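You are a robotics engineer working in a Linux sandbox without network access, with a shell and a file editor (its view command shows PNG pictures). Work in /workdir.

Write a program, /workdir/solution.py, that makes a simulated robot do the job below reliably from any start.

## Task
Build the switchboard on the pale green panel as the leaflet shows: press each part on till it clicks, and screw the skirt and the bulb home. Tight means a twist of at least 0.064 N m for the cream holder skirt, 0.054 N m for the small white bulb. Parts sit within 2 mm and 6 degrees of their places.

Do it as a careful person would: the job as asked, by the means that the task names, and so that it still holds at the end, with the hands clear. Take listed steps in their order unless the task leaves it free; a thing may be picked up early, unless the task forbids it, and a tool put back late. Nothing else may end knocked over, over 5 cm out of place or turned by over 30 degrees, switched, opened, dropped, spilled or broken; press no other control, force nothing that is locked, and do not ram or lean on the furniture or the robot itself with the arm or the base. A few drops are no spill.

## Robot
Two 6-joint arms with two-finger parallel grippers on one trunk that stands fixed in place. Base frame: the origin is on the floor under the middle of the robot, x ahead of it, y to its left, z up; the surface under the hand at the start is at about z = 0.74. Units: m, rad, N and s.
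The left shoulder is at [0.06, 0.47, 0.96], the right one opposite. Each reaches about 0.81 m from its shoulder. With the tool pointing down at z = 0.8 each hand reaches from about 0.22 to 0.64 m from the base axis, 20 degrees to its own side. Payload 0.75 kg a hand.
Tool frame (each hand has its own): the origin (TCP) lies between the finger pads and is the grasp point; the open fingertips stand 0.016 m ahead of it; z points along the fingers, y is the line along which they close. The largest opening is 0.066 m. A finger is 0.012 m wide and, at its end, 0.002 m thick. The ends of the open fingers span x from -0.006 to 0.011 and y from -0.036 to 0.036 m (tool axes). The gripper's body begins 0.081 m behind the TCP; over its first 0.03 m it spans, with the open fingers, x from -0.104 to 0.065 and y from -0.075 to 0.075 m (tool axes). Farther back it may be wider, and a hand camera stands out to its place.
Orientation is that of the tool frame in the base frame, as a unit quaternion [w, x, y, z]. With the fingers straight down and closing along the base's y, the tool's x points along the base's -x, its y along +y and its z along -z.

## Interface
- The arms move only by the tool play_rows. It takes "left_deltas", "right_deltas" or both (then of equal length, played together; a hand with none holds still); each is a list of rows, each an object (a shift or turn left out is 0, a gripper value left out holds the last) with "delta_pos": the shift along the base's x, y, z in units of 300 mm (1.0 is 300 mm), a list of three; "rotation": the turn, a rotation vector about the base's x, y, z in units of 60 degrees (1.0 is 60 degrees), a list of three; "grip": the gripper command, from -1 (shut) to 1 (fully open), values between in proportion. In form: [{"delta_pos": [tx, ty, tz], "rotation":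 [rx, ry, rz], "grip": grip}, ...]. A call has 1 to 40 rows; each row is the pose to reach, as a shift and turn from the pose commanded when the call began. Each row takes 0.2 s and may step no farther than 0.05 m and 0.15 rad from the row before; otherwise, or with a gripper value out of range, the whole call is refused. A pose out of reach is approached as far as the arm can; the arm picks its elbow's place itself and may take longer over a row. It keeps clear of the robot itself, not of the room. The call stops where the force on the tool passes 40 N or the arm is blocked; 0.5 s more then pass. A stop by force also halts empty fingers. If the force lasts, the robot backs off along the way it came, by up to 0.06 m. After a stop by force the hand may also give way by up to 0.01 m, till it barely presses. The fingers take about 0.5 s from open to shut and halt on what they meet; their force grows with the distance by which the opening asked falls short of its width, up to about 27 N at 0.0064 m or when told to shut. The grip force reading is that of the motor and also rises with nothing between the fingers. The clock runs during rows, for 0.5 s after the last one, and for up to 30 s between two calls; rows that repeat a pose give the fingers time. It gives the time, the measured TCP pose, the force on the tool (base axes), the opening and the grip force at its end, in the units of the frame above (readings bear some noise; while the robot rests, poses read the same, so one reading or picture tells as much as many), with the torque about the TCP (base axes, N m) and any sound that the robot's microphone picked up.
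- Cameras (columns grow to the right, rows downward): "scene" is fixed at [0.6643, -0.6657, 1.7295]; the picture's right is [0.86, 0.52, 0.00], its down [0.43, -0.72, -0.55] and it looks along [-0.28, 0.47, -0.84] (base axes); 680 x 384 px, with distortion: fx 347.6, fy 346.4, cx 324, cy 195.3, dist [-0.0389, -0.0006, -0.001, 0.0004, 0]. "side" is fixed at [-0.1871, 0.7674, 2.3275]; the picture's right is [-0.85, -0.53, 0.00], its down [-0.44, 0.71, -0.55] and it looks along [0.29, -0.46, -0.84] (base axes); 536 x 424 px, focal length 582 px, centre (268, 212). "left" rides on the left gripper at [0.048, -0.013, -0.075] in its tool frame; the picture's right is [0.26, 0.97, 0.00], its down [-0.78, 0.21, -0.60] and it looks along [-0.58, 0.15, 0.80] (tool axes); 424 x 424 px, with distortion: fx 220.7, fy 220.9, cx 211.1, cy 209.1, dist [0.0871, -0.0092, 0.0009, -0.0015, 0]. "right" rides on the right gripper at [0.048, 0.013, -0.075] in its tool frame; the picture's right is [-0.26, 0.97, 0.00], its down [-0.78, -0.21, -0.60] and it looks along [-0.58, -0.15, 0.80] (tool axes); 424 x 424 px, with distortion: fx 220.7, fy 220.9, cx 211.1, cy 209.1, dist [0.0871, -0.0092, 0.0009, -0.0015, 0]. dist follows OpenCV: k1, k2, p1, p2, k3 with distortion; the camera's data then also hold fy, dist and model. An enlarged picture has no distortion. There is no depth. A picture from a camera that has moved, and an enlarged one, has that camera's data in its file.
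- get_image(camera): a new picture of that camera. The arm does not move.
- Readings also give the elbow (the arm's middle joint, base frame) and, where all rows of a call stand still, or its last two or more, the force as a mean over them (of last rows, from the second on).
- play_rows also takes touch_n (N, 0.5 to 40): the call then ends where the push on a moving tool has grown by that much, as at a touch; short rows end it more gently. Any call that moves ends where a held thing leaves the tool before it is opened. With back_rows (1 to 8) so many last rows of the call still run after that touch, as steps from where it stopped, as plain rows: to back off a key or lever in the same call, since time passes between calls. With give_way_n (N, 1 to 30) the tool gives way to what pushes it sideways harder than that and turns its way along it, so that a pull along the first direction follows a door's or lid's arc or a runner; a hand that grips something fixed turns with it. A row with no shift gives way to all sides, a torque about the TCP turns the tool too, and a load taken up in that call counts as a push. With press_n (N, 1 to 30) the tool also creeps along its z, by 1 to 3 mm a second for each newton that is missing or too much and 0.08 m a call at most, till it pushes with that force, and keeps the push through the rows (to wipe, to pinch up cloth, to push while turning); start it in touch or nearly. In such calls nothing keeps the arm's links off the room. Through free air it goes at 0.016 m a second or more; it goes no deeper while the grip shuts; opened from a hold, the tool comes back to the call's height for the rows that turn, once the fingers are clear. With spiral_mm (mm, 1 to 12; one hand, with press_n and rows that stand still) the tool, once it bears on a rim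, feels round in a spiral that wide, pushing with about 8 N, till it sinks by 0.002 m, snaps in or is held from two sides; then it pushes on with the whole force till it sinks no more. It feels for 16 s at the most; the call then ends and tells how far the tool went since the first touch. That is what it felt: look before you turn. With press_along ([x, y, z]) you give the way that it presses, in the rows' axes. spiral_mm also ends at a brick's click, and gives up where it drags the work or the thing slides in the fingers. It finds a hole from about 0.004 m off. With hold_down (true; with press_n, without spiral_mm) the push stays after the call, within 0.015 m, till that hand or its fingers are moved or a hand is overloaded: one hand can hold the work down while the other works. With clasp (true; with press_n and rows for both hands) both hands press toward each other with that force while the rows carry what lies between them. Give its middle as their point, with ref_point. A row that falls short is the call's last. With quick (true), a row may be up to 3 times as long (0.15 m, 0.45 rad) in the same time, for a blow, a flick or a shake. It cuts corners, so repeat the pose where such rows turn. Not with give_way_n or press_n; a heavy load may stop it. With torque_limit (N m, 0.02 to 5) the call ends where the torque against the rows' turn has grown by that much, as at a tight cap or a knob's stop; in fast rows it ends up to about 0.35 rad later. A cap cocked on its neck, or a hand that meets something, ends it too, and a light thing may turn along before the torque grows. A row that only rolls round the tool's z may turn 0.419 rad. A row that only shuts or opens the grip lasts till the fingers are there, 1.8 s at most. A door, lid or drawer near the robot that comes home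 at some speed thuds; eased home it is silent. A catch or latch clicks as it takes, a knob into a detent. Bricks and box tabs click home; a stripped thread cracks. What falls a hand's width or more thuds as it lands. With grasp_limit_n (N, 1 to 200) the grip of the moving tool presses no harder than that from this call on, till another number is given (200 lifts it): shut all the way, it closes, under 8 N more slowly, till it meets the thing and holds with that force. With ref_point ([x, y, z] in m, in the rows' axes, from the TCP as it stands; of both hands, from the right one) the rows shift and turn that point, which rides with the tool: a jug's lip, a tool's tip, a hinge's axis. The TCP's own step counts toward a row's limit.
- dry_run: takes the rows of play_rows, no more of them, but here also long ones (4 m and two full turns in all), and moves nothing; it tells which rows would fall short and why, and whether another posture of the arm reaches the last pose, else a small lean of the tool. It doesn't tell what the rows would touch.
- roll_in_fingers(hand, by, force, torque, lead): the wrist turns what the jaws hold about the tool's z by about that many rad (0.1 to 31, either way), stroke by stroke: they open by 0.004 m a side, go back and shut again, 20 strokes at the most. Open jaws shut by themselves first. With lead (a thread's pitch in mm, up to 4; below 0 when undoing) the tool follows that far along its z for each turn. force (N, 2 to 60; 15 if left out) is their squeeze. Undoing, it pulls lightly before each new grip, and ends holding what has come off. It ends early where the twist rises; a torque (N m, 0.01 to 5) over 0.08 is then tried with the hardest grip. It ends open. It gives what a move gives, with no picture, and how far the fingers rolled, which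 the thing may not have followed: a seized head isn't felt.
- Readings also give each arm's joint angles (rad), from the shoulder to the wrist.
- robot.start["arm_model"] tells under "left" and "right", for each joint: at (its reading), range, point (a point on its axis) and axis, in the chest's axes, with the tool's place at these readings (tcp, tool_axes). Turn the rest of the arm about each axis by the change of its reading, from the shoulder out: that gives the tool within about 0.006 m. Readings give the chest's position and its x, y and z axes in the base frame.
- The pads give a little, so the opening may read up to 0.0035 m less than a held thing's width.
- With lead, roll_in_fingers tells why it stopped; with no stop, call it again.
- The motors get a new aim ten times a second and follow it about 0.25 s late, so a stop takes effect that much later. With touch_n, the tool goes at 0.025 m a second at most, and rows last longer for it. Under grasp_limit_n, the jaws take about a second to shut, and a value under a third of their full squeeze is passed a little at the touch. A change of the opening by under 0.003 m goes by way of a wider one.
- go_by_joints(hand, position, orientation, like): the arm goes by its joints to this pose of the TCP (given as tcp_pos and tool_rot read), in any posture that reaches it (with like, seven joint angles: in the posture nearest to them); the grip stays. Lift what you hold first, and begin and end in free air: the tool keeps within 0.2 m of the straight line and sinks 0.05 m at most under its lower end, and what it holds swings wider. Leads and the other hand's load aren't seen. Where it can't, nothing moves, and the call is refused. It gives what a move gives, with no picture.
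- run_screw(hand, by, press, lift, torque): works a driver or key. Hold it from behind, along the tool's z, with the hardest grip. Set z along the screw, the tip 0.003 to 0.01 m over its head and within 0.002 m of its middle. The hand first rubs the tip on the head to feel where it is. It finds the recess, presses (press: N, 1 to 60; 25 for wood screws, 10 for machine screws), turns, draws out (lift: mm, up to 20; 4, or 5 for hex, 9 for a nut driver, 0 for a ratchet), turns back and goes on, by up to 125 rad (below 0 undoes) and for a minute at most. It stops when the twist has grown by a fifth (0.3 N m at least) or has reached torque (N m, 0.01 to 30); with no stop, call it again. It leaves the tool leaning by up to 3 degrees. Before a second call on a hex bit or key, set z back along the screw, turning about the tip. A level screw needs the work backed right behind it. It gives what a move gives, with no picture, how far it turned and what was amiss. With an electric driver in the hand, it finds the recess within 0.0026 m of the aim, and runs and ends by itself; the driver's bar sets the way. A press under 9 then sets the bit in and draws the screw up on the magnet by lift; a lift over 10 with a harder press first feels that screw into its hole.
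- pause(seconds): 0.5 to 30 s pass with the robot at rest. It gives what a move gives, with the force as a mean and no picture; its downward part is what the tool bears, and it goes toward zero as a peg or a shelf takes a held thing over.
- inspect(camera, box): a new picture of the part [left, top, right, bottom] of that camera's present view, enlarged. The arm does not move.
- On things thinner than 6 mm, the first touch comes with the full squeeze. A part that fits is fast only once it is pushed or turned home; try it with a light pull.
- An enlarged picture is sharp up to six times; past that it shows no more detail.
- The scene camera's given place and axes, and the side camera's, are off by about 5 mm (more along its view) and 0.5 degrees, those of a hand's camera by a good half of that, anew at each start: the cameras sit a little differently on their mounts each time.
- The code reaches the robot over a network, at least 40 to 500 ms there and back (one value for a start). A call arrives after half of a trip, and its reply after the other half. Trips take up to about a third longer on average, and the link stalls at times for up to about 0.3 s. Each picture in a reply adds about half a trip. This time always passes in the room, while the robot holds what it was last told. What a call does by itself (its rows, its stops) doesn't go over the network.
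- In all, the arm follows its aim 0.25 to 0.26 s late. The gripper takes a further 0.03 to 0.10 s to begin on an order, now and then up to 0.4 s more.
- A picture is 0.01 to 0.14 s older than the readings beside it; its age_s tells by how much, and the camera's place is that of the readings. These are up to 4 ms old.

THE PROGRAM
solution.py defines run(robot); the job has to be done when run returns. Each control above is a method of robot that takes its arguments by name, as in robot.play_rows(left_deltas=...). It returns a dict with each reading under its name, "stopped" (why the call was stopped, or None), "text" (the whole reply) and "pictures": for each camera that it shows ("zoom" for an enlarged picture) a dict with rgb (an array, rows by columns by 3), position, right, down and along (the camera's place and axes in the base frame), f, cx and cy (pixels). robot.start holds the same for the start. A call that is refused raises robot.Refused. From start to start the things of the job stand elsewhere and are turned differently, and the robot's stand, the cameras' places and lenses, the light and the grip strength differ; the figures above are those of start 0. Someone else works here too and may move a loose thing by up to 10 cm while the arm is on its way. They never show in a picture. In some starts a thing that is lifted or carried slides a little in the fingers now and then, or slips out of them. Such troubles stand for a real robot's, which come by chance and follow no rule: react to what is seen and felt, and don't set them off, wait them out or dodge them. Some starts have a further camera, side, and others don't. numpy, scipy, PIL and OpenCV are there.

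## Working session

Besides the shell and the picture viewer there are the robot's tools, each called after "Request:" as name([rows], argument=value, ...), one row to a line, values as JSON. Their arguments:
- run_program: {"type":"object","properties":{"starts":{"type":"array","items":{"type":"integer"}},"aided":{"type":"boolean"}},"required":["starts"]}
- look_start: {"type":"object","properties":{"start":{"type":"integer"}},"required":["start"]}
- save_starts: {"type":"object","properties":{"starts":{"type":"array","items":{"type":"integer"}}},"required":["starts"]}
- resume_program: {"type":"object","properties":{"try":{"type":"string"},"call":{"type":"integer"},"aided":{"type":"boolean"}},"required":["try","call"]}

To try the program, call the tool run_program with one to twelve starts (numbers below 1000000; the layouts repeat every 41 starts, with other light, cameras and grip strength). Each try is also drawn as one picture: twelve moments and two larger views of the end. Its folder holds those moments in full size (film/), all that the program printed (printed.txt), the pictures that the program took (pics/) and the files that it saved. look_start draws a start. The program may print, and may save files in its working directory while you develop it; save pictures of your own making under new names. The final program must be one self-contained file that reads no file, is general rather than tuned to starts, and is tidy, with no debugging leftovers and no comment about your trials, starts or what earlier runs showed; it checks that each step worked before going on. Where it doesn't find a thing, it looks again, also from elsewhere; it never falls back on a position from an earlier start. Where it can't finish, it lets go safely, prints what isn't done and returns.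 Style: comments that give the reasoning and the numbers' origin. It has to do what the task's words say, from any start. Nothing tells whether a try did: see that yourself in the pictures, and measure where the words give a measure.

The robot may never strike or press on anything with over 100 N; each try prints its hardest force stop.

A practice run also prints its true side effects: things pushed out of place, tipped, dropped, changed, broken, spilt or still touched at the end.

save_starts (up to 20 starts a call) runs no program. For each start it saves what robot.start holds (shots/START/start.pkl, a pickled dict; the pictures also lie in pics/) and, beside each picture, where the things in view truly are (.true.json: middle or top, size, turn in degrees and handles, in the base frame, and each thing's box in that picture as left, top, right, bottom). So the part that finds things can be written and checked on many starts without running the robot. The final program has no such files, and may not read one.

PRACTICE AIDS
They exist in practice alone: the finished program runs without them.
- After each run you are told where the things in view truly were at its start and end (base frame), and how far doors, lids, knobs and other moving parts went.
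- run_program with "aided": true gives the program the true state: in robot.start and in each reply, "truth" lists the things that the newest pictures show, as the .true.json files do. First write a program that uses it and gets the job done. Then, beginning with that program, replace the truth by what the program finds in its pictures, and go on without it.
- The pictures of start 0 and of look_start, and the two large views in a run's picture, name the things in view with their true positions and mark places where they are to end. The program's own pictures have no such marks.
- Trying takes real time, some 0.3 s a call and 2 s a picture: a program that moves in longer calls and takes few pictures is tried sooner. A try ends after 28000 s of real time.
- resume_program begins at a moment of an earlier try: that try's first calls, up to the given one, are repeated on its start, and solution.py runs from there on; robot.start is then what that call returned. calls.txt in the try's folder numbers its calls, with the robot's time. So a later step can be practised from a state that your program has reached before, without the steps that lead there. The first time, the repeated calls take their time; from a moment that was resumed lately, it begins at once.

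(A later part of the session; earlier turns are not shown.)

```bash
cd /workdir && cat src/g_plan.py src/d_table.py
```

```text
# ---------------------------------------------------------------------------------------------
# Planning grasps
# ---------------------------------------------------------------------------------------------

# The middle of the patch on which the fingertips bear (tool frame).
PINCH = np.array([2.5, 0, 11]) * MM
# How much wider than the part the fingers stand to take it, and to let it go in its seat.
TAKING_GAP, LEAVING_GAP = 11 * MM, 5 * MM
# What setting a part down and taking it again costs, in the units of rate_poses.
REGRASP = 7.0


class Grasps:
    """Ways to hold a kind of part: tool poses in its frame, with their widths and costs.

    The part's own symmetry gives the rest of them, such as those with the hand turned round.
    """

    def __init__(self, kind):
        half_x, half_y, low, high = kind.band
        heights = np.linspace(low + 4.5 * MM, high - 2 * MM, 3 if high - low > 10 * MM else 2)
        faces = [(0, half_y, half_x), (np.pi / 2, half_x, half_y)][:2 if len(kind.turns) == 2 else 1]
        rows = []
        for (azimuth, half, length), lean, z in itertools.product(faces, np.arange(-180, 180, 7.5), heights):
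            rotation = spin(2, azimuth) @ spin(1, lean * DEG) @ DOWNWARD
            for aside in (0,) if kind.shape.rounded else (0, -0.45 * length, 0.45 * length):
                point = spin(2, azimuth) @ [aside, 0, z]
                # A deep grip across the narrow side, over the middle, is the steadiest.
                cost = (z - heights[0]) / (12 * MM) + 2.5 * (aside != 0) + 0.8 * (half > length)
                rows.append((frame(rotation, point - rotation @ PINCH), 2 * half, cost))
        self.poses, self.widths, self.costs = map(np.array, zip(*rows))
        keep = self.widths + TAKING_GAP <= FULL_OPENING
        for width in np.unique(self.widths):
            which = self.widths == width
            own = clearance(self.poses[which], hand_at(width + 4 * MM), kind.solids(np.eye(4)))
            keep[which] &= own > 0.8 * MM
        self.poses, self.widths, self.costs = self.poses[keep], self.widths[keep], self.costs[keep]


def way_out(tools):
    """The direction nearest to straight up along which open fingers leave what is between them."""
    closing = tools[..., :3, 1]
    return unit(UP - closing * closing[..., 2:])


def rate_poses(arm, tools, openings, solids):
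    """What working at each of the tool poses costs; infinite where the arm or hand can't be."""
    costs = np.full(len(tools), np.inf)
    # Beyond 60 degrees of lean the hand meets the table, and so it does rolled by 40 degrees.
    ids = np.flatnonzero((tools[:, 2, 2] < -0.47) & (np.abs(tools[:, 2, 1]) < 0.64))
    q = arm.joints_for(tools[ids])
    room = np.minimum(arm.room(q), arm.room(arm.joints_for(shifted(tools[ids], 0.03 * UP))) + 0.02)
    fits = (room > 0.02) & (np.abs(q[:, 3]) < 1.9)
    ids, q, room = ids[fits], q[fits], room[fits]
    # Near a straight elbow or wrist the arm is less exact and reads more friction.
    costs[ids] = (3 * (1 + tools[ids, 2, 2]) + 12 * tools[ids, 2, 1] ** 2 + 0.4 * q[:, 3] ** 2
                  + 8 * np.maximum(0.15 - room, 0) + 6 * np.maximum(0.55 - q[:, 4], 0)
                  + 4 * np.maximum(1.0 - q[:, 2], 0))
    body = clearance(tools[ids], HAND_BODY, solids, 16 * MM)
    costs[ids] += np.where(body > 4 * MM, 3 * (1 - body / (16 * MM)) ** 2, np.inf)
    ids = ids[np.isfinite(costs[ids])]
    for opening in np.unique(openings[ids]):
        which = ids[openings[ids] == opening]
        tips = clearance(tools[which], fingers_at(opening), solids, 5 * MM)
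        costs[which] += np.where(tips > 0.8 * MM, 4 * (1 - tips / (5 * MM)) ** 2, np.inf)
    return costs


def rate_places(arm, kind, places, grasps, openings, solids):
    """For each place of a part and each grasp: the least cost, and which of its turns has it."""
    costs = []
    for some in np.array_split(places, len(places) // 16 + 1):
        tools = (some[:, None] @ kind.turns)[:, :, None] @ grasps
        spread = np.broadcast_to(openings, tools.shape[:3]).ravel()
        costs.append(rate_poses(arm, tools.reshape(-1, 4, 4), spread, solids).reshape(tools.shape[:3]))
    costs = np.concatenate(costs)
    return costs.min(1), costs.argmin(1)


def levelled(thing):
    """A round part's pose, turned about its own axis so that its x is level."""
    if not thing.kind.shape.rounded:
        return thing.pose
    return thing.pose @ frame(spin(2, np.arctan2(-thing.pose[2, 0], thing.pose[2, 1])))


def free_spots(arms, room, thing, rng):
    """Bare, flat places (x, y) to set the thing down on: some for both arms, some for each."""
    radius = thing.kind.shape.radius
    # This range of the panel's frame keeps off the table's edge and off the cables.
    local = rng.uniform((-0.162 + radius, -0.52, 0), (0.2, 0.33, 0), (1500, 3))
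    spots = carry(room.panel, local)
    spots[:, 2] = room.floor(spots)
    rim = room.floor(spots[:, None] + (radius + 4 * MM) * spin(2, np.arange(8) * np.pi / 4)[:, 0])
    solids = [s for name, s in room.fixtures().items() if name not in ("table", "board")]
    solids += [s for t in room.things if t is not thing for s in t.kind.solids(t.pose)]
    free = np.min([solid.distance(spots + 6 * MM * UP) for solid in solids], 0) - radius
    good = (np.ptp(rim, axis=1) < 1 * MM) & (free > 10 * MM) & (spots[:, 2] < room.panel[2, 3] - 5 * MM)
    spots, crowding = spots[good, :2], np.maximum(45 * MM - free[good], 0)
    # At 0.43 m from its shoulder a hand can lean to all sides.
    astray = np.abs([np.linalg.norm(spots - arm.shoulder[:2], axis=1) - 0.43 for arm in arms])
    chosen, taken = [], np.zeros(len(spots))
    for awkward in [astray.max(0)] * 4 + list(astray) * 2:
        chosen.append(spots[(awkward + 3 * crowding + taken).argmin()])
        taken += np.linalg.norm(spots - chosen[-1], axis=1) < 60 * MM
    return np.array(chosen)


class Planner:
    """The cheapest way of one thing to its seat, if need be by way of places on the table.

    Setting it down and taking it again hands it to the other arm, turns it, or, with the hand
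    leaning first one way and then the other, stands it up.
    """

    def __init__(self, arms, room, thing, seat, rng):
        self.arms, self.room, self.thing, self.seat, self.rng = arms, room, thing, seat, rng
        self.kind, self.grasps = thing.kind, Grasps(thing.kind)
        self.solids = {arm: room.solids(arm, thing) for arm in arms}
        self.places, self.to_go = seat[None][:0], np.zeros(0)

    def rate(self, arm, places, grasps, openings):
        return rate_places(arm, self.kind, places, grasps, openings, self.solids[arm])

    def add_places(self):
        """Lay out the places on the table, and the cost from each of them to the seat."""
        kind, grasps = self.kind, self.grasps
        yaws = np.arange(0, 360 / len(kind.turns), 15) * DEG
        rotations = list(spin(2, yaws))
        if self.thing.pose[2, 2] < 0.8:
            rotations += list(spin(2, np.arange(0, 360, 30) * DEG) @ kind.rests[1])
        spots = free_spots(self.arms, self.room, self.thing, self.rng)
        self.places = resting(kind.shape, np.tile(rotations, (len(spots), 1, 1)),
                              np.repeat(spots, len(rotations), 0), self.room)
        there = np.hstack([self.rate(arm, self.places, grasps.poses, grasps.widths + TAKING_GAP)[0]
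                           + grasps.costs / 2 for arm in self.arms])
        holding = np.hstack([self.rate(arm, self.seat[None], grasps.poses, grasps.widths + LEAVING_GAP)[0][0]
                             + grasps.costs / 2 for arm in self.arms])
        for _ in range(5):
            self.to_go = REGRASP + (there + holding).min(1)
            holding = np.minimum(holding, (there + self.to_go[:, None]).min(0))
        self.holding = dict(zip(self.arms, np.split(holding, len(self.arms))))

    def taking(self):
        """The arm, the thing's pose to count from, and the grasp with its width."""
        grasps, pose = self.grasps, levelled(self.thing)
        takes = {arm: self.rate(arm, pose[None], grasps.poses, grasps.widths + TAKING_GAP)
                 for arm in self.arms}
        if not len(self.places):
            self.holding = {arm: self.rate(arm, self.seat[None], grasps.poses, grasps.widths + LEAVING_GAP)[0][0]
                            + grasps.costs / 2 for arm in self.arms}
        totals = np.array([takes[arm][0][0] + grasps.costs / 2 + self.holding[arm] for arm in self.arms])
        if totals.min() > REGRASP + 2 and not len(self.places):
            self.add_places()
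            return self.taking()
        if not np.isfinite(totals.min()):
            raise Trouble(f"no grasp takes the {self.thing.name} to its seat")
        which, k = np.unravel_index(totals.argmin(), totals.shape)
        arm = self.arms[which]
        log('  plan', arm.name, 'total %.1f take %.1f' % (totals.min(), takes[arm][0][0, k]), 'pinch', carry(grasps.poses[k], PINCH[None])[0] * 1e3, 'lean in part %.0f' % (angle_between(grasps.poses[k, :3, 2], -UP) / DEG), np.sign(grasps.poses[k, 2, 0]), 'w %.0f' % (grasps.widths[k] * 1e3))  #DEV
        return arm, pose @ self.kind.turns[takes[arm][1][0, k]], grasps.poses[k], grasps.widths[k]

    def placing(self, hold, seat, seat_too):
        """Where the thing goes next as it is really held, and whether that is its seat."""
        arm, grasp, width = hold.arm, hold.grasp, hold.width
        cost, turned = self.rate(arm, seat[None], grasp[None], np.array([width + LEAVING_GAP]))
        direct = cost[0, 0] if seat_too else np.inf
        if direct > REGRASP + 2 and not len(self.places):
            self.add_places()
        if len(self.places):
            costs, turns = self.rate(arm, self.places, grasp[None], np.array([width + TAKING_GAP]))
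            k = (costs[:, 0] + np.minimum(self.to_go, 99)).argmin()
            log('  place: direct %.1f via %.1f + %.1f' % (direct, costs[k, 0], self.to_go[k]), self.places[k, :3, 3], 'up %.1f' % self.places[k, 2, 2])  #DEV
            if costs[k, 0] + min(self.to_go[k], 99) < direct:
                return self.places[k] @ self.kind.turns[turns[k, 0]], False
        if not np.isfinite(direct):
            raise Trouble(f"no place for the {self.thing.name} as it is held")
        return seat @ self.kind.turns[turned[0, 0]], True


def find_way(arm, goal, points, solids):
    """Joint angles, a row apart, that take the points (tool frame) clear of the solids to the goal.

    The lowest way wins, so that a part that slips has not far to fall. If none leaves 15 mm,
    or as much as its two ends do, the widest is taken.
    """
    start, best = arm.q, (-np.inf, None)
    need = min(15 * MM, 0.85 * clearance(arm.pose_at(np.array([start, goal])), points, solids).min())
    heights = (0, 0.025, 0.05, 0.09, 0.14, 0.22)
    for first, last, fold in sorted(itertools.product(heights, heights, (0, 0.35, 0.7)),
                                    key=lambda way: way[0] + way[1] + 0.3 * way[2]):
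        corners = np.array([start, arm.raised(start, first), arm.raised(goal, last), goal])
        # Folding the elbow draws the hand in, away from the leaflet.
        middle = corners[1:3].mean(0) + fold * np.array([0, -0.6, 1, 0, -0.4, 0])
        corners = np.insert(corners, 2, np.clip(middle, JOINT_LOW, JOINT_HIGH) if fold else middle, 0)
        fine = np.vstack([np.linspace(a, b, int(np.abs(b - a).max() / 0.035) + 2)
                          for a, b in zip(corners, corners[1:])])
        least = clearance(arm.pose_at(fine[::4]), points, solids, 0.02).min()
        if least > best[0]:
            least = clearance(arm.pose_at(fine), points, solids, 0.02).min()
            best = max(best, (least, corners), key=lambda entry: entry[0])
        if best[0] >= need:
            break
    least, corners = best
    if least < min(need, 3 * MM):
        raise Trouble("no free way for the hand")
    return [q for a, b in zip(corners, corners[1:]) if (a != b).any() for q in arm.joint_line(a, b)] or [goal]
# ---------------------------------------------------------------------------------------------
# The parts
# ---------------------------------------------------------------------------------------------

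def screw(x, y, z, radius):
    return sweep(["brass", (radius, z + 0.3), (0, z + 0.5)], (x, y))


def plate(colour, x, y, z, *half):
    return sweep([colour, (*half, z + 0.1), (*np.zeros(len(half)), z + 0.11)], (x, y))


class Kind:
    """A sort of part.

    `folds` tells how many turns about z leave it the same, `band` (half length, half width,
    from z, to z) where the fingers hold it, `blocks` what else takes up room, and `tilts` the
    angles by which it may lie tipped over sideways. All lengths in mm.
    """

    def __init__(self, sweeps, folds, band, blocks, tilts=(90,)):
        self.shape = Shape(*sweeps)
        self.shape.sample_faces()
        self.colour = sweeps[0][1][1]
        self.turns = frame(spin(2, np.arange(folds) * 2 * np.pi / folds))
        self.band, self.blocks = np.array(band) * MM, np.array(blocks) * MM
        self.rests = [np.eye(3)] + [spin(0, tilt * DEG) for tilt in tilts]

    def solids(self, pose):
        return [Solid(pose, (-x, -y, low), (x, y, high), self.shape.rounded)
                for x, y, low, high in self.blocks]


def fuse_base(colour):
    return Kind([sweep([colour, (0, 0, 0), (24.9, 11.4, 0), (26.9, 13.4, 2), (26.9, 13.4, 19),
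                        (22.9, 9.3, 19), (20.9, 7.3, 17), (20.9, 7.3, 8), (0, 0, 8)]),
                 screw(24.9, 0, 19, 1.8), screw(-24.9, 0, 19, 1.8)],
                2, (26.9, 13.4, 2, 19), [(26.9, 13.4, 0, 19)], (90, 180))


def fuse_carrier(colour):
    return Kind([sweep([colour, (0, 0, 0), (18.6, 5, 0), (20.6, 7, 2), (20.6, 7, 11), (21.9, 11.4, 11.01),
                        (21.9, 11.4, 24), (19.9, 9.4, 26), (0, 0, 26)])],
                2, (21.9, 11.4, 11, 24), [(20.6, 7, 0, 11), (21.9, 11.4, 11, 26)], (90, 64, 180))


def part_kinds():
    """The parts' shapes, as fitted to close pictures of them. x runs along the long side."""
    sides = (1, -1)
    return {
        "breaker": Kind(
            [sweep(["black", (0, 0, 0), (27.8, 13.8, 0), (29.8, 15.8, 2), (29.8, 15.8, 25.4),
                    (28.3, 14.3, 26.8), (12.9, 12.9, 26.8), (12.9, 12.9, 33), (10.9, 10.9, 35),
                    (3.7, 7.9, 35), "red", (3.7, 7.9, 41.4), (2.7, 6.7, 43), (0, 0, 43)]),
             *(screw(22 * a, 7 * b, 26.8, 2.6) for a in sides for b in sides)],
            2, (29.8, 15.8, 2, 25), [(29.8, 15.8, 0, 27), (13, 13, 27, 43)]),
        "white base": fuse_base("white"), "brown base": fuse_base("brown"),
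        "white carrier": fuse_carrier("white"), "brown carrier": fuse_carrier("brown"),
        "switch": Kind(
            [sweep(["cream", (0, 0, 0), (20.2, 10.1, 0), (21.8, 11.9, 1.8), (21.8, 11.9, 17.3),
                    (20.2, 10.1, 19), (12.8, 6.9, 19), "blue", (12.8, 6.9, 22), (10.9, 4.9, 24), (0, 0, 24)])],
            2, (21.8, 11.9, 2, 17), [(21.8, 11.9, 0, 19), (13, 7, 19, 24)]),
        "bush": Kind(
            [sweep(["black", (0, 0), (5, 0), (7, 1.8), (7, 16), (6, 17), (3.5, 17), (3.5, 3), (0, 3)])],
            24, (6.8, 6.8, 2, 16), [(7, 7, 0, 17)], (90, 180)),
        "regulator": Kind(
            [sweep(["grey", (0, 0, 0), (20.8, 20.8, 0), (22.8, 22.8, 2), (22.8, 22.8, 22.2),
                    (21.6, 21.6, 23.6), (0, 0, 23.6)]),
             sweep(["steel", (3, 23.6), (3, 32), (1, 34), (0, 34)])],
            4, (22.8, 22.8, 2, 22), [(22.8, 22.8, 0, 24), (3, 3, 24, 34)]),
        "lamp body": Kind(
            [sweep(["black", (0, 0), (7, 0), (8.9, 1.8), (8.9, 16.3), (8.4, 17), (5.6, 17),
                    "steel", (5.6, 23), (3.7, 25), (0, 25)])],
            24, (8.9, 8.9, 2, 16.5), [(8.9, 8.9, 0, 17), (5.6, 5.6, 17, 25)]),
        "knob": Kind(
            [sweep(["black", (0, 10), (3.2, 10), (3.2, 2), (5.2, 0), (11.8, 0), (11.8, 14), (10.3, 16.6),
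                    (7.5, 16.6), "steel", (0, 16.6)])],
            24, (12, 12, 0, 14), [(12.3, 12.3, 0, 16.6)], (90, 180)),
        "lens": Kind(
            [sweep(["red", (0, 8), (5.8, 8), (5.8, 2), (7.8, 0), (9, 0), (9, 11), (8.3, 13.9),
                    (5, 16.3), (0, 17)])],
            24, (9, 9, 0, 13), [(9, 9, 0, 17)], (90, 120, 180)),
        "holder": Kind(
            [sweep(["white", (0, 0), (25, 0), (27, 2), (27, 14), (13.8, 14), "brass", (15.7, 16), (15.7, 38.2),
                    (15.4, 38.2), (13.6, 36.1), (13.6, 16), "black", (4, 16), "brass", (0, 16)])],
            24, (15.7, 15.7, 18, 36), [(27, 27, 0, 14), (15.7, 15.7, 14, 38.2)], (113, 180)),
        "outlet base": Kind(
            [sweep(["black", (0, 0, 0), (19.9, 19.9, 0), (21.8, 21.8, 1.9), (21.8, 21.8, 13),
                    (17.8, 17.8, 13), (17.8, 17.8, 18), (15.8, 15.8, 20), (0, 0, 20)]),
             *(plate("brass", 0, 9 * s, 20, 5, 3) for s in sides),
             *(screw(11 * s, 0, 20, 2.5) for s in sides)],
            2, (21.8, 21.8, 2, 13), [(21.8, 21.8, 0, 13), (17.8, 17.8, 13, 20)], (90, 180)),
        "skirt": Kind(
            [sweep(["cream", (18.5, 0), (22.8, 0), (20.9, 24.1), (20, 25), (16.5, 25), (16.5, 2), (18.5, 0)])],
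            24, (22, 22, 5, 20), [(22.4, 22.4, 0, 25)], (94, 180)),
        "cover": Kind(
            [sweep(["white", (0, 0, 7), (18, 18, 7), (18, 18, 2), (20, 20, 0), (21.9, 21.9, 0),
                    (21.9, 21.9, 10.4), (20.4, 20.4, 12), (0, 0, 12)]),
             *(plate("black", 0, 6.4 * s, 12, 4, 1) for s in sides),
             *(plate("black", 0, 9.4 * s, 12, 2.6) for s in sides)],
            2, (21.9, 21.9, 0, 10.5), [(21.9, 21.9, 0, 12)], (90, 180)),
        "bulb": Kind(
            [sweep(["steel", (0, 0), (10, 0), (12.8, 2.1), (12.8, 20.6), "white", (14.7, 27.3), (20.1, 41.3),
                    (22.1, 47.9), (22.4, 54.9), (20.2, 62.1), (15.4, 68.5), (8.6, 72.8), (0, 74.6)])],
            24, (22.5, 22.5, 46, 54.5), [(13, 13, 0, 26), (18, 18, 26, 36), (22.5, 22.5, 36, 64),
                                         (18, 18, 64, 74.6)], (79,)),
    }
```

```bash
cd /workdir && cat dev/harness.py dev/m_job.py dev/m_fine.py dev/m_latch.py dev/cfg.py build.py dev/lg.py
```

```text
import pickle,time,os,sys,traceback,io
np.set_printoptions(precision=2,suppress=True,linewidth=200)
LOG=open('log.txt','w'); ST=dict(n=0,calls=0,t=0,t0=time.time())
def log(*a): print(*a,file=LOG,flush=True)
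def draw(shape,pose,v,im,screens=None):
    ids,m=shape.outline(carry(inverse(pose),v.eye[None])[0]); p=carry(pose,shape.edge_points[ids]); k=~hidden(p,v.eye,v.screens if screens is None else screens)
    for a,w in zip(v.project(p[k])[0],m[k]): cv2.circle(im,tuple(np.round(a.clip(-999,999)*16).astype(int)),12,(255,0,255) if w>.5 else (0,255,255),-1,cv2.LINE_AA,4)
def show(tag,view,items,*words,screens=None):
    ST['n']+=1; im=view.rgb.copy(); name='%03d_%s'%(ST['n'],tag)
    for s,p in items: draw(s,p,view,im,screens)
    cv2.imwrite('ov_'+name+'.jpg',im[...,::-1],[1,88]); log('   ',name,*words)
    pickle.dump(({k:x for k,x in view.__dict__.items() if k not in('tensor','odds')},[p for _,p in items]),open('v_'+name+'.pkl','wb'))
def show_found(job,views,found):
    words=['%s %.0f q%.2f (%.0f %.0f)'%(f.name,angle_between(f.pose[:3,2],UP)/DEG,f.quality,*f.middle[:2]*1e3) for f in found]
    for k,v in enumerate(views): show('see' if len(views)<3 else 'survey',v,[(f.kind.shape,f.pose) for f in found if v.contains(v.project(f.middle)[0],-30)],*(['; '.join(words)] if k==0 else [])) if k==0 or len(views)<3 else pickle.dump(({k:x for k,x in v.__dict__.items() if k not in('tensor','odds')},[]),open('v_%03d_survey%02d.pkl'%(ST['n'],k),'wb'))
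def change(a,b,shape): return '%s %s'%((carry(b,shape.middle[None])-carry(a,shape.middle[None]))[0]*1e3,turn_vector(b[:3,:3]@a[:3,:3].T)/DEG)
def extra(reply):
    return [l[:150] for l in reply['text'].split('\n') if not l.startswith(('left_','right_','chest','time','stops so far')) and 'joints allow' not in l]
def state(arm,grasp,seat,tag):
    d=inverse(seat)@arm.pose@inverse(grasp); log('    ',tag,(seat[:3,:3]@d[:3,3])*1e3,turn_vector(d[:3,:3])/DEG,arm.force,'%.1f'%(arm.width*1e3),extra(arm.reply))
def where():
    tb=sys.exc_info()[2]; fr=traceback.extract_tb(tb) if tb else traceback.extract_stack()
    return '>'.join(f.name for f in fr if f.filename.endswith('solution.py') and f.name not in('run','persist','<lambda>','do_step','f','where','play','follow','advance'))
class Counted:
    def __init__(s,r): s.r=r; s.start=r.start; s.Refused=r.Refused
    def __getattr__(s,n):
        def f(**k):
            if time.time()-ST['t0']>globals().get('CAP',3300): raise SystemError('dev time cap')
            out=getattr(s.r,n)(**k); ST['calls']+=1; ST['t']=out.get('time',ST['t'])
            if out.get('stopped') or 'heard' in out['text']: log('  !! call',ST['calls'],where(),extra(out))
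            return out
        return f
def dump(job,tag):
    for a in job.arms: a.reply={k:x for k,x in a.reply.items() if k!='pictures'}
    b=io.BytesIO(); dd={k:x for k,x in job.__dict__.items() if k not in('kinds','planner','part','hold')}
    def pack(o):
        if isinstance(o,Counted): return ('robot',)
        if isinstance(o,Kind): return ('kind',next(n for n,k in job.kinds.items() if k is o))
        if isinstance(o,(Room,Thing,Solid)): return ('obj',type(o).__name__,{k:pack(x) for k,x in o.__dict__.items()})
        if isinstance(o,Arm): return ('arm',o.name)
        if isinstance(o,list): return ('list',[pack(x) for x in o])
        return ('raw',o)
    pickle.dump((ST['calls'],{a.name:{k:pack(x) for k,x in a.__dict__.items()} for a in job.arms},{k:pack(x) for k,x in dd.items()}),open('state_%s.pkl'%tag,'wb'))
    log('== state',tag,'call',ST['calls'],'t %.0f real %.0f'%(ST['t'],time.time()-ST['t0']))
def restore(robot,path):
    ST['calls'],arms,dd=pickle.load(open(path,'rb')); job=Job.__new__(Job); job.kinds=part_kinds(); A={n:Arm.__new__(Arm) for n in arms}
    def un(p):
        if p[0]=='robot': return robot
        if p[0]=='kind': return job.kinds[p[1]]
        if p[0]=='arm': return A[p[1]]
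        if p[0]=='list': return [un(x) for x in p[1]]
        if p[0]=='obj': c=globals()[p[1]]; o=c.__new__(c); o.__dict__.update({k:un(x) for k,x in p[2].items()}); return o
        return p[1]
    for n,d in arms.items(): A[n].__dict__.update({k:un(x) for k,x in d.items()})
    job.__dict__.update({k:un(x) for k,x in dd.items()}); return job
def run(robot):
    robot=Counted(robot)
    try:
        if RESUME: job=restore(robot,'/workdir/runs/'+RESUME)
        else:
            job=Job(robot); job.calibrate(); dump(job,'cal'); job.survey()
        for k,step in list(enumerate(STEPS))[len(STEPS)-len(job.wanted):LAST]:
            dump(job,'%02d'%k); log('=====',step); job.do_step(step)
        dump(job,'end'); job.travel(job.active,job.parked(job.active)); print('DONE')
    except Exception as e:
        log(traceback.format_exc()); print('FAILED',repr(e)[:100])
    log('cpu %.0f real %.0f'%(time.process_time(),time.time()-ST['t0']))
def run(robot):
    robot=Counted(robot); arms=[Arm(robot,n) for n in('right','left')]; rng=np.random.default_rng(int(os.getcwd().split('start')[-1])); D=[]
    park=lambda a:a.joints_for(frame(spin(2,0.3*a.side)@DOWNWARD,(0.3,0.55*a.side,1.0)))
    for a in arms: a.jump(park(a))
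    for a in arms:
        for r,lean in ((.45,0),(.56,0),(.62,25),(.68,38)):
            az=-a.side*.9; R=spin(2,az)@spin(1,-lean*DEG)@spin(2,rng.uniform(-1,1))@DOWNWARD; p=a.shoulder+r*np.array([np.cos(az),np.sin(az),0]); p[2]=.86
            q=a.joints_for(frame(R,p)); log(a.name,r,lean,q/DEG); a.follow(a.joint_line(a.q,a.raised(q,.04))); a.move(frame(R,p)); way=np.sign(a.aim-a.read+SAG); home=a.aim.copy(); rec=[(a.aim.copy(),a.read.copy(),a.reply['time'],a.force,a.reply[a.name+'_joint angles'])]
            for k in range(42):
                go=rng.random(6)>.35 if k%7!=6 else np.zeros(6,bool); rev=(rng.random(6)<.4)|((a.aim-home)*way>2.5*DEG)
                d=np.where(rev,-way*(2*PLAY*rng.uniform(.6,1.1,6)+rng.uniform(0,.5,6)*DEG),way*rng.uniform(.05,.6,6)*DEG)*go; way=np.where(go,np.sign(d),way)
                st=a.play([a.aim+d]*2); rec.append((a.aim.copy(),a.read.copy(),a.reply['time'],a.force,a.reply[a.name+'_joint angles']))
            D.append((a.name,r,lean,rec)); a.follow([a.raised(a.q,.05)])
        a.follow(a.joint_line(a.q,park(a)))
    pickle.dump(D,open('fine.pkl','wb'))
TIPS={'regulator':(20,23.6),'knob':(0,16.6),'outlet base':(0,20),'cover':(0,12),'lamp body':(0,25),'lens':(0,17),'brown base':(19.5,19),'brown carrier':(0,26),'holder':(42,14)}
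class Exp(Job):
    def ramp(s,arm,seat,grasp,forces):
        slack,give=arm.aim,arm.jacobian(arm.q)[:3].T@-UP/STIFFNESS; n=arm.snaps
        for F in forces:
            if arm.snaps>n or arm.play([slack+F*give]): break
            state(arm,grasp,seat,'F%d'%F)
    def press_on(s,hold,seat,depth):
        arm,seat=hold.arm,s.line_up(hold,seat,depth); n=arm.snaps; tool=seat@hold.grasp; g=hold.grasp
        if VAR=='B': arm.open_to(0,grasp_limit_n=9); log('   soft',arm.squeeze)
        if VAR=='D':
            arm.follow(arm.straight_line(arm.pose,shifted(tool,-7*MM*UP),.003),0); state(arm,g,seat,'in')
            if arm.snaps==n: s.ramp(arm,seat,g,(4,8,12))
        else:
            arm.move(shifted(tool,(2.5 if VAR=='C' else 2)*MM*UP),.002,0); state(arm,g,seat,'in')
            if VAR!='C' and arm.snaps==n: s.ramp(arm,seat,g,range(2,26,2))
        if VAR=='C':
            arm.relax(); s.let_go(arm,hold.width+LEAVING_GAP); o,z=np.array(TIPS[hold.thing.name])*MM; hold.thing.pose=seat; s.see_seated(arm,hold.thing,seat)
            R=tool[:3,:3]; T=frame(R,seat[:3,3]+z*UP-R@(np.array([2.5,0,16])*MM))
            arm.follow([arm.q],opening=o+.0005); arm.move(shifted(T,12*MM*UP),.008); arm.settle(shifted(T,12*MM*UP)); g=inverse(seat)@T
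            arm.move(shifted(T,2*MM*UP),.002,0); state(arm,g,seat,'tips')
            if arm.snaps==n: s.ramp(arm,seat,g,range(2,26,2))
            hold.width=o-LEAVING_GAP
        else:
            try: s.see_held(hold)
            except Trouble: pass
        arm.relax(); state(arm,g,seat,'relaxed'); hold.thing.seated=True
    def mend(s):
        t=s.part; log('  balance',s.loose_catches)
        if t.name not in('knob','lens','holder','cover','brown carrier') or VAR in 'BD' and t.name!='holder': return True
        G=Grasps(t.kind); arm=s.active; op=G.widths+8*MM; c,k=rate_places(arm,t.kind,t.pose[None],G.poses,op,s.room.solids(arm,t)); j=(c[0]+G.costs).argmin(); g=t.kind.turns[k[0,j]]@G.poses[j]
        s.come_over(arm,t.pose@g,op[j]); seat,_=s.see_seated(arm,t,t.pose); s.come_down(arm,seat@g); arm.open_to(0,grasp_limit_n=GENTLE); arm.open_to(0,grasp_limit_n=HARDEST); log('  gripped',s.loose_catches)
        g=inverse(seat)@arm.pose
        if s.loose_catches<=0:
            slack,give=arm.aim,arm.jacobian(arm.q)[3:].T@-UP/STIFFNESS; p=arm.pops
            for T in np.arange(.03,.6,.03):
                if arm.pops>p or arm.play([slack+T*give]): break
                log('     T %.2f'%T,arm.torque,turn_vector(arm.pose[:3,:3]@(seat@g)[:3,:3].T)/DEG)
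        for h in (0,1,2,3,5,8):
            if s.loose_catches<=0: break
            if h: arm.follow([arm.joints_for(shifted(seat@g,h*MM*UP))]); state(arm,g,seat,'up%d'%h)
            arm.move(seat@g,.002,0); state(arm,g,seat,'back')
            if s.loose_catches>0: s.ramp(arm,seat,g,(4,8,12))
        arm.relax(); s.let_go(arm,op[j]); log('  balance after test',s.loose_catches); return True
def run(robot):
    global VAR
    VAR={'3':'A','6':'B','12':'C','16':'D'}[os.getcwd().split('start')[-1]]; robot=Counted(robot); log('variant',VAR)
    try:
        job=Exp(robot); job.calibrate(); dump(job,'cal'); job.survey()
        for k in (14,10,12,15,17,11,13,2,4):
            dump(job,'%02d'%k); log('=====',STEPS[k]); job.do_step(STEPS[k])
        dump(job,'end')
    except Exception as e: log(traceback.format_exc()); print('FAILED',repr(e)[:100])
    log('cpu %.0f real %.0f'%(time.process_time(),time.time()-ST['t0']))
RESUME=None; LAST=19
import glob,sys,re
src=''.join(open(f).read().rstrip('\n')+'\n\n\n' for f in sorted(glob.glob('/workdir/src/*.py'))).rstrip('\n')+'\n'
clean=''.join(l for l in src.splitlines(True) if not l.rstrip().endswith('#DEV'))
open('/workdir/dev/lib.py','w').write(clean)
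if len(sys.argv)>1: src+='\n\n'+open('/workdir/dev/harness.py').read()+''.join('\n\n'+open(f).read() for f in sys.argv[1:])
else: src=clean
open('/workdir/solution.py','w').write(src); compile(src,'solution.py','exec')
import sys,re,glob
pat=sys.argv[2] if len(sys.argv)>2 else '.'; 
for f in sorted(glob.glob('/workdir/runs/%s/log.txt'%sys.argv[1])):
    print('##',f.split('/')[-2])
    for l in open(f):
        if re.search(pat,l):
            l=re.sub(r' +',' ',l.strip()).replace('[ ','[').replace(' ]',']').replace(' []','').replace("heard: ","").replace("; the commanded pose is now the measured one","").replace('call ','')
            l=re.sub(r'(\d\.\d)\d+',r'\1',l) if 'share' not in l and 'stroke' not in l else l
            print(l[:170])
```

```bash
cd /workdir && cat src/e_room.py src/c_panel.py
```

```text
# ---------------------------------------------------------------------------------------------
# Clearances
# ---------------------------------------------------------------------------------------------

def box_points(low, high, spacing):
    """Points on the faces of a box."""
    axes = [np.linspace(a, b, int(np.ceil((b - a) / spacing)) + 1) for a, b in zip(low, high)]
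    points = np.stack(np.meshgrid(*axes, indexing="ij"), -1).reshape(-1, 3)
    return points[((points == low) | (points == high)).any(1)]


def finger_points():
    points = []
    for z in (16, 13, 10, 7, 4, 0, -4, -8, -13, -18, -24, -30, -37, -45, -53, -64):
        left, right, inner, outer = finger_section(z)
        for x in np.linspace(left, right, 3 if z > -10 else 5):
            points += [(x, inner, z), (x, outer, z)]
    return np.array(points) * MM


FINGER = finger_points()
# Rail, motor, the camera housings on either side, and the wrist (tool frame, mm).
HAND_BODY = np.vstack([box_points(low, high, 16) for low, high in (
    ((-22, -75, -100), (22, 75, -77)), ((-39, -25, -135), (29, 25, -85)),
    ((-105, -23, -135), (-58, 23, -91)), ((36, -25, -94), (61, 25, -70)),
    ((-40, -40, -200), (40, 40, -168)))]) * MM


def fingers_at(opening):
    one = FINGER + [0, opening / 2, 0]
    return np.vstack([one, one * [1, -1, 1]])


def hand_at(opening):
    return np.vstack([fingers_at(opening), HAND_BODY])


def clearance(poses, points, solids, enough=0.03):
    """For each pose, the least distance of the points that it carries from the solids."""
    poses = np.asarray(poses).reshape(-1, 4, 4)
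    least = np.full(len(poses), float(enough))
    if not len(poses):
        return least
    # Points are taken in small bunches, and only bunches near a solid are looked at closely.
    _, bunch = np.unique(np.floor(points / 0.045), axis=0, return_inverse=True)
    members = [points[bunch.ravel() == k] for k in range(bunch.max() + 1)]
    middles = np.array([m.mean(0) for m in members])
    radii = np.array([np.linalg.norm(m - c, axis=1).max() for m, c in zip(members, middles)])
    placed = carry(poses, middles)
    for solid in solids:
        near = solid.distance(placed) - radii < least[:, None]
        for k in np.flatnonzero(near.any(0)):
            which = np.flatnonzero(near[:, k])
            closest = solid.distance(carry(poses[which], members[k])).min(1)
            least[which] = np.minimum(least[which], closest)
    return least


def aimed_poses(arm, target, distances, rng, count=2500, widest=55 * DEG):
    """Joint angles from which the hand's camera sees the target just beyond the fingertips.

    Also gives the tool poses and the lines of sight.
    """
    azimuth, slant = rng.uniform(-np.pi, np.pi, count), widest * rng.uniform(0, 1, count)
    sight_turn = spin(2, azimuth) @ spin(1, -slant) @ spin(2, rng.uniform(-np.pi, np.pi, count))
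    # This line of sight, 12 degrees from the fingers' own direction, is free of them.
    rotation = sight_turn @ DOWNWARD @ spin(1, 12 * DEG)
    sight = -sight_turn[..., 2]
    eye = target - sight * rng.uniform(*distances, (count, 1))
    tools = frame(rotation, eye - rotation @ arm.mount[:3, 3])
    q = arm.joints_for(tools)
    good = (arm.room(q) > 0.02) & (np.abs(q[:, 3]) < 1.4)
    return q[good], tools[good], sight[good]


# What stands fixed round the panel: corners in its frame (mm), from pictures laid on that frame.
FIXTURES = {"table": ((-900, -1200, -200), (900, 1200, -23)),
            "board": ((-95, -524, -40), (195, 316, -14)),
            "corner blocks": ((-72, -243, -30), (131, 36, -1)),
            "panel": ((-62, -233, -30), (121, 26, 0)),
            "rims": ((-55, -223, 0), (111, 15, 4.2)),
            "nest 1": ((16, 141, -20), (69, 167, -8)),
            "nest 2": ((16, 208, -20), (69, 234, -8)),
            "cup": ((123, -409, -20), (161, -371, 4.5))}
TABLE_CORNERS = np.array([(-172, -700), (420, 495)]) * MM
# The robot's stand and the arms' feet, grown by the room that the robot itself keeps from them.
STAND = [Solid(np.eye(4), (-0.4, -0.8, 0), (0.19, 0.8, 0.835)),
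         Solid(np.eye(4), (-0.09, 0.32, 0), (0.21, 0.62, 0.86), True),
         Solid(np.eye(4), (-0.09, -0.62, 0), (0.21, -0.32, 0.86), True)]
# The leaflet is an A3 sheet that leans back by 30 degrees behind the board, turned a little.
LEAFLET = Shape(sweep(["white", (0, 0, 0), (0.6, 210, 0), (0.6, 210, 297), (0, 0, 297)]))
# What it hides, with 3 mm to spare and with the prop behind it.
LEAFLET_BLOCK = loft([[(back, 214, z), (-3, 214, z), (-3, -214, z), (back, -214, z)]
                      for back, z in ((0, -4), (150, 85), (2, 301))]).reshape(-1, 4, 3)


def leaflet_pose(panel, yaw=0.0, aside=0.0):
    return panel @ frame(spin(2, yaw) @ spin(1, 30 * DEG), (0.247, aside - 0.1, -0.019))


class Thing:
    """A part that has been seen."""

    def __init__(self, name, kind, pose, quality=1.0):
        self.name, self.kind, self.pose, self.quality = name, kind, pose, quality
        self.seated = self.examined = False

    @property
    def middle(self):
        return carry(self.pose, self.kind.shape.middle[None])[0]

    @property
    def corners(self):
        return carry(self.pose, self.kind.shape.corners)


class Room:
    """All that is known to stand on the table."""

    def __init__(self, panel):
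        self.panel, self.things = panel, []
        # Until it has been measured, the leaflet may be this much nearer or farther to a side.
        self.leaflet, self.leaflet_doubt = leaflet_pose(panel), np.array([25, 45, 0]) * MM
        # Until the parts have been found, the room up to the top of a standing bulb is taboo.
        self.unseen = [Solid(np.eye(4), (0, -1, 0), (1, 1, BOARD_Z + 85 * MM))]

    def fixtures(self):
        return {name: Solid(self.panel, np.array(low) * MM, np.array(high) * MM, name == "cup")
                for name, (low, high) in FIXTURES.items()}

    def loose(self):
        return [thing for thing in self.things if not thing.seated]

    def move_panel(self, motion, point, share=1.0):
        """Shift the panel and what sits on it, on the level, by a share of a motion seen at a point."""
        rotation = spin(2, share * turn_vector(motion[:3, :3])[2])
        shift = share * (carry(motion, point[None])[0] - point) * [1, 1, 0]
        level = frame(rotation, point + shift - rotation @ point)
        for thing in self.things:
            if thing.seated:
                thing.pose = level @ thing.pose
        self.panel = level @ self.panel

    def solids(self, arm, without=None):
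        """What this arm has to keep clear of, the other arm's parking place included."""
        ys = sorted(-arm.side * np.array([0.4, 0.8]))
        return (list(self.fixtures().values()) + STAND + self.unseen
                + [Solid(np.eye(4), (-0.1, ys[0], 0.93), (0.44, ys[1], 1.5)),
                   Solid(self.leaflet, (-0.001, -0.212, -0.01) - self.leaflet_doubt,
                         (0.1, 0.212, 0.3) + self.leaflet_doubt)]
                + [s for t in self.things if t is not without for s in t.kind.solids(t.pose)])

    def floor(self, points):
        """The height of what bears a part above each of the points."""
        local = (points - self.panel[:3, 3]) @ self.panel[:3, :3] / MM
        heights = np.full(points.shape[:-1], -np.inf)
        for name, (low, high) in FIXTURES.items():
            over = ((local[..., :2] > low[:2]) & (local[..., :2] < high[:2])).all(-1)
            if name in ("table", "board", "panel"):
                heights = np.where(over, np.maximum(heights, high[2]), heights)
        return self.panel[2, 3] + heights * MM

    def screens(self, without=None):
        """The faces of the leaflet and of the seated parts, which hide what is behind them."""
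        return np.vstack([carry_faces(self.leaflet, LEAFLET_BLOCK)]
                         + [carry_faces(t.pose, t.kind.shape.faces) for t in self.things
                            if t.seated and t is not without])
# ---------------------------------------------------------------------------------------------
# The panel, and the calibration of the arms on it
# ---------------------------------------------------------------------------------------------

# Panel frame: origin on the top face at the first switch's seat, x away from the robot, y to
# its left. Each seat has a dark dot in its middle; their places come from a bundle adjustment
# of close pictures.
SEATS = {"switch 1": (0, 0), "switch 2": (0, -38), "switch 3": (0, -76), "regulator": (-6, -129),
         "outlet base": (-6, -198), "bush 1": (-45, -19), "bush 2": (-45, -59),
         "breaker": (78, -4), "white base": (78, -52), "brown base": (78, -96),
         "lamp body": (85, -131), "holder": (78, -190)}
DOTS = np.array([(x, y, 0) for x, y in SEATS.values()]) * MM
TABLE_Z, BOARD_Z, PANEL_Z = 0.740, 0.749, 0.763


def find_dots(view):
    """Sub-pixel middles of the dark, elliptic spots that lie on pale green."""
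    rgb = view.rgb.astype(np.float32)
    green = cv2.GaussianBlur(rgb[..., 1], (0, 0), 0.6)
    around = cv2.morphologyEx(green, cv2.MORPH_CLOSE, np.ones((31, 31), np.uint8))
    dark = (green < 0.62 * around).astype(np.uint8)
    count, labels, stats, _ = cv2.connectedComponentsWithStats(dark, connectivity=4)
    found = []
    for k in range(1, count):
        x, y, w, h, area = stats[k]
        if not 10 <= area <= 800 or not view.contains(np.array([[x, y], [x + w, y + h]]), 3).all():
            continue
        window = np.s_[y - 3:y + h + 3, x - 3:x + w + 3]
        spot = (labels[window] == k).astype(np.uint8)
        spread = np.linalg.eigvalsh(np.cov(np.nonzero(spot)) + np.eye(2) / 12)
        if area < 0.93 * 4 * np.pi * np.sqrt(spread.prod()) or spread[1] > 7 * spread[0]:
            continue
        grown = cv2.dilate(spot, np.ones((3, 3), np.uint8))
        ring = cv2.dilate(grown, np.ones((3, 3), np.uint8)) > grown
        red_ring, green_ring, _ = rgb[window][ring].mean(0)
        bright, deep = 0.9 * np.median(green[window][ring]), 1.1 * np.median(green[window][spot > 0])
        if green_ring < 0.97 * red_ring or bright <= deep:
            continue
        weight = np.clip((bright - green[window]) / (bright - deep), 0, 1) * grown
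        rows, columns = np.mgrid[window]
        found.append(np.array([(columns * weight).sum(), (rows * weight).sum()]) / weight.sum())
    return np.array(found).reshape(-1, 2)


def match_dots(view):
    """Which dots the view shows, and at which pixels; None for fewer than six."""
    pixels = find_dots(view)
    if len(pixels) < 6:
        return None
    # An uncalibrated camera sees the panel's plane shifted and a little skewed: try each pair
    # of a spot and a dot as the anchor, then let an affine map take up the skew.
    seen, best = view.on_level(pixels, PANEL_Z)[:, :2], None
    padded = np.c_[seen, np.ones(len(seen))]
    for spot, dot, yaw in itertools.product(seen, DOTS[:, :2], (0, -0.15, 0.15)):
        guess = (seen - spot) @ spin(2, yaw)[:2, :2] + dot
        for tolerance in (9 * MM, 8 * MM, 4 * MM, 2.5 * MM):
            distance = np.linalg.norm(guess[:, None] - DOTS[:, :2], axis=2)
            near, ids = distance.min(1) < tolerance, distance.argmin(1)
            if near.sum() < 5:
                break
            affine = np.linalg.lstsq(padded[near], DOTS[ids[near], :2], rcond=None)[0]
            guess = padded @ affine
        else:
            plain = np.abs(np.linalg.svd(affine[:2])[1] - 1).max() < 0.2
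            if plain and len(set(ids[near])) == near.sum() > (len(best[0]) if best else 5):
                best = ids[near], pixels[near]
    return best


def calibrate(sightings):
    """Fit the arms' errors and the panel's pose to sightings (arm, view, dot ids, pixels).

    Joint offsets, the camera's seat on the hand and a small tilt of each arm's foot explain
    the pictures to about 0.3 mm. Gives the panel's pose and the misfit that remains.
    """
    arms = list({id(s[0]): s[0] for s in sightings}.values())
    origin = np.mean([(v.on_level(px, PANEL_Z) - DOTS[ids]).mean(0) for _, v, ids, px in sightings], 0)
    # Expected sizes of the errors, from the robot's description: joints, mount, foot.
    scale = np.r_[[0.035] * 6, [0.003] * 3, [0.005] * 3, [0.01] * 2, [0.002] * 3]

    def apply(x):
        for arm, errors in zip(arms, x[3:].reshape(len(arms), -1) * scale):
            arm.offsets = errors[:6]
            arm.mount = frame(turn(errors[9:12]), errors[6:9]) @ arm.given_mount
            tilt = turn([*errors[12:14], 0])
            arm.base = frame(tilt, arm.shoulder - tilt @ arm.shoulder + errors[14:])
        return frame(spin(2, 0.1 * x[2]), origin + [0.05 * x[0], 0.05 * x[1], 0])

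    def misfit(x):
        dots, parts = carry(apply(x), DOTS), []
        for arm, view, ids, pixels in sightings:
            view.tool = arm.pose_at(view.read + arm.offsets)
            view.pose = view.tool @ arm.mount
            projected, depth = view.project(dots[ids])
            parts.append(((projected - pixels) * depth[:, None] / view.f).ravel())
        return np.concatenate(parts)

    fit = least_squares(lambda x: np.r_[misfit(x) / (0.5 * MM), x],
                        np.zeros(3 + len(arms) * len(scale)), loss="soft_l1", f_scale=2)
    return apply(fit.x), 1.5 * np.median(np.abs(misfit(fit.x)))
```

```bash
cd /workdir && cat > dev/fine0.py <<'EOF'
import pickle,numpy as np,sys
np.set_printoptions(precision=2,suppress=True,linewidth=220)
DEG=np.pi/180
D=pickle.load(open('/workdir/runs/018_start6/fine.pkl','rb'))
name,r,lean,rec=D[int(sys.argv[1])]
print(name,r,lean,rec[0][1]/DEG)
a0=rec[0][0]
for k in range(1,len(rec)):
    a,q,t,f,j=rec[k]; pa,pq=rec[k-1][:2]
    print(' | '.join('%5.2f %5.2f %5.2f'%((a[i]-pa[i])/DEG,(q[i]-pq[i])/DEG,(q[i]-a[i])/DEG) for i in range(6)))
EOF
python3 dev/fine0.py 1
```

```text
right 0.56 0 [51.46 48.5  51.72 -0.04 79.26 10.76]
 0.00  0.10 -0.21 | -0.07  0.18  0.48 | -0.78 -0.69  0.99 | -0.40 -0.62  0.03 |  0.00 -0.06 -0.15 |  0.25  0.21 -0.28
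 0.00  0.06 -0.15 | -0.38  0.03  0.89 | -0.48 -0.29  1.18 | -0.23 -0.30 -0.04 | -0.32 -0.23 -0.05 | -0.69  0.07  0.48
 0.17  0.13 -0.18 |  0.00 -0.12  0.77 | -0.26 -0.72  0.72 |  0.00  0.01 -0.03 | -0.37 -0.25  0.06 |  0.00 -0.13  0.35
-0.41 -0.04  0.19 | -0.33  0.07  1.17 |  0.00 -0.16  0.56 |  0.00 -0.01 -0.05 |  0.87  0.50 -0.30 |  0.00 -0.04  0.32
-0.20 -0.28  0.11 | -0.58 -0.10  1.65 |  0.00 -0.04  0.52 |  0.00  0.07  0.03 |  0.00  0.24 -0.06 |  0.00 -0.26  0.06
 0.71  0.42 -0.18 | -0.57  0.16  2.38 |  1.28  0.88  0.11 |  0.00 -0.09 -0.06 |  0.00 -0.05 -0.11 |  0.00  0.04  0.10
 0.00  0.02 -0.16 |  0.00 -0.04  2.34 |  0.00  0.07  0.18 |  0.00 -0.00 -0.06 |  0.00 -0.03 -0.14 |  0.00  0.02  0.11
 0.00  0.03 -0.13 |  0.00 -0.14  2.21 | -1.27 -0.20  1.25 | -0.36 -0.24  0.07 |  0.20 -0.06 -0.40 | -0.40 -0.14  0.37
 0.54  0.56 -0.10 |  2.55  0.82  0.48 |  0.86 -0.39  0.00 | -0.30 -0.38 -0.01 | -0.62  0.08  0.29 |  0.37  0.13  0.13
-0.48 -0.27  0.11 |  0.00 -0.03  0.45 |  0.00  0.51  0.51 |  0.85  0.86 -0.00 | -0.57 -0.87 -0.00 |  0.00 -0.05  0.08
 0.55  0.24 -0.20 |  0.29  0.29  0.46 |  0.00 -0.17  0.33 |  0.50  0.38 -0.12 | -0.35  0.06  0.40 |  0.13  0.07  0.01
 0.00  0.08 -0.12 |  0.00  0.23  0.69 |  0.57  0.10 -0.13 | -0.62 -0.42  0.07 | -0.58 -0.35  0.63 |  0.33  0.06 -0.26
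 0.37  0.40 -0.09 | -2.51 -0.20  3.00 | -1.28 -0.31  0.84 | -0.24 -0.29  0.02 | -0.21 -0.80  0.04 |  0.00  0.20 -0.06
 0.00  0.05 -0.05 |  0.00 -0.16  2.85 |  0.00  0.06  0.89 |  0.00 -0.13 -0.10 |  0.00 -0.09 -0.05 |  0.00  0.07  0.01
 0.00  0.03 -0.02 |  2.41  0.04  0.48 |  1.02  0.58  0.45 | -0.39 -0.39 -0.10 |  0.00 -0.11 -0.16 |  0.59  0.58  0.01
 0.49  0.25 -0.26 | -2.23  0.03  2.74 | -1.51 -0.98  0.98 |  0.00  0.13  0.03 |  0.00  0.06 -0.10 | -0.32 -0.51 -0.19
-0.78 -0.28  0.24 | -0.15 -0.13  2.76 |  0.00 -0.01  0.97 |  0.00 -0.03 -0.00 |  0.70  0.30 -0.51 |  0.00  0.08 -0.11
-0.59 -0.63  0.20 | -0.28 -0.13  2.92 |  1.48  0.73  0.21 |  0.00  0.05  0.05 |  0.00  0.32 -0.19 | -0.59 -0.13  0.35
-0.35 -0.33  0.21 |  0.00 -0.07  2.85 |  0.10  0.12  0.23 | -0.27 -0.26  0.06 | -0.88 -0.30  0.38 | -0.60 -0.79  0.16
-0.45 -0.53  0.13 | -0.25 -0.42  2.68 |  0.21  0.77  0.79 |  0.00 -0.03  0.03 |  0.55 -0.20 -0.37 |  0.00 -0.16 -0.00
 0.00 -0.01  0.12 |  0.00 -0.01  2.67 |  0.00 -0.01  0.78 |  0.00  0.00  0.04 |  0.00  0.02 -0.34 |  0.00 -0.02 -0.02
 0.00 -0.03  0.09 |  1.95  0.01  0.72 | -0.80 -0.56  1.01 |  0.00  0.03  0.06 |  0.00  0.14 -0.20 |  0.00 -0.05 -0.06
-0.57 -0.39  0.27 |  0.00 -0.02  0.70 | -0.12 -0.32  0.82 |  0.00 -0.06  0.00 |  0.00 -0.03 -0.23 | -0.43 -0.38 -0.01
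 0.31 -0.05 -0.10 |  0.38  0.10  0.42 |  0.00 -0.12  0.69 |  0.00  0.08  0.08 |  0.32  0.38 -0.17 | -0.30 -0.07  0.22
 0.00  0.02 -0.08 |  0.40  0.46  0.48 | -0.18 -0.28  0.60 |  0.00 -0.04  0.05 |  0.17  0.24 -0.10 |  0.74  0.53  0.01
-0.52 -0.25  0.20 |  0.21  0.27  0.53 | -0.28 -0.41  0.46 | -0.46 -0.26  0.24 | -0.88 -0.77  0.02 | -0.28 -0.33 -0.05
 0.32 -0.05 -0.17 |  0.10  0.02  0.46 |  0.00  0.06  0.52 | -0.55 -0.37  0.43 |  0.71  0.66 -0.03 |  0.00  0.01 -0.04
 0.00  0.04 -0.13 |  0.00  0.08  0.54 |  0.00 -0.15  0.36 |  0.00 -0.10  0.33 |  0.00  0.13  0.10 |  0.00 -0.05 -0.09
 0.36  0.40 -0.09 |  0.15  0.29  0.68 |  0.00 -0.18  0.18 |  0.00 -0.37 -0.03 | -0.62 -0.70  0.02 |  0.00 -0.02 -0.11
-0.80 -0.53  0.18 |  0.00 -0.01  0.67 |  1.40  1.65  0.43 |  1.20  1.06 -0.17 |  0.69  0.12 -0.55 | -0.43 -0.09  0.23
 0.00 -0.06  0.12 |  0.00 -0.07  0.60 | -1.07 -0.89  0.62 | -0.74 -0.25  0.32 |  0.51  0.97 -0.09 |  0.27 -0.04 -0.08
-0.05 -0.07  0.10 |  0.18 -0.09  0.33 |  0.00  0.14  0.76 | -0.07 -0.31  0.08 |  0.00 -0.14 -0.23 | -0.75 -0.37  0.30
 0.00  0.02  0.12 |  0.19  0.04  0.18 | -0.20 -0.01  0.94 |  0.00 -0.06  0.02 |  0.00 -0.12 -0.36 |  0.00  0.03  0.33
 0.64  0.32 -0.20 |  0.46  0.79  0.51 |  0.00 -0.38  0.56 |  0.00  0.10  0.12 |  0.07  0.45  0.03 | -0.10 -0.42  0.01
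 0.00  0.02 -0.18 |  0.00  0.00  0.51 |  0.00  0.05  0.61 |  0.00 -0.00  0.12 |  0.00 -0.06 -0.02 |  0.00  0.02  0.03
 0.00  0.04 -0.14 |  0.48  0.53  0.57 |  0.00 -0.11  0.50 | -0.25 -0.06  0.31 |  0.51  0.40 -0.13 |  0.00  0.05  0.09
-0.66 -0.43  0.09 | -1.97 -0.08  2.46 |  0.00  0.08  0.58 |  0.00 -0.26  0.05 |  0.00  0.01 -0.12 |  0.70  0.34 -0.27
 0.00 -0.00  0.09 |  0.00 -0.00  2.46 |  0.00 -0.03  0.55 | -0.45 -0.26  0.24 |  0.00  0.05 -0.07 | -0.52  0.04  0.29
 0.49  0.22 -0.18 |  0.00  0.00  2.46 | -0.17 -0.10  0.62 |  0.93  0.52 -0.17 |  0.00  0.06 -0.01 | -0.31 -0.50  0.11
-0.70 -0.37  0.15 |  1.80 -0.09  0.57 |  1.45  1.50  0.67 |  0.18  0.31 -0.04 |  0.00 -0.41 -0.42 |  0.00  0.01  0.11
 0.00 -0.03  0.13 |  0.31  0.10  0.36 |  0.00 -0.16  0.51 | -0.70 -0.36  0.30 |  0.16  0.13 -0.45 | -0.14  0.04  0.29
 0.00 -0.03  0.10 |  0.00 -0.02  0.34 |  0.00  0.18  0.69 |  0.00  0.06  0.36 |  0.00 -0.06 -0.51 |  0.00 -0.04  0.26
```

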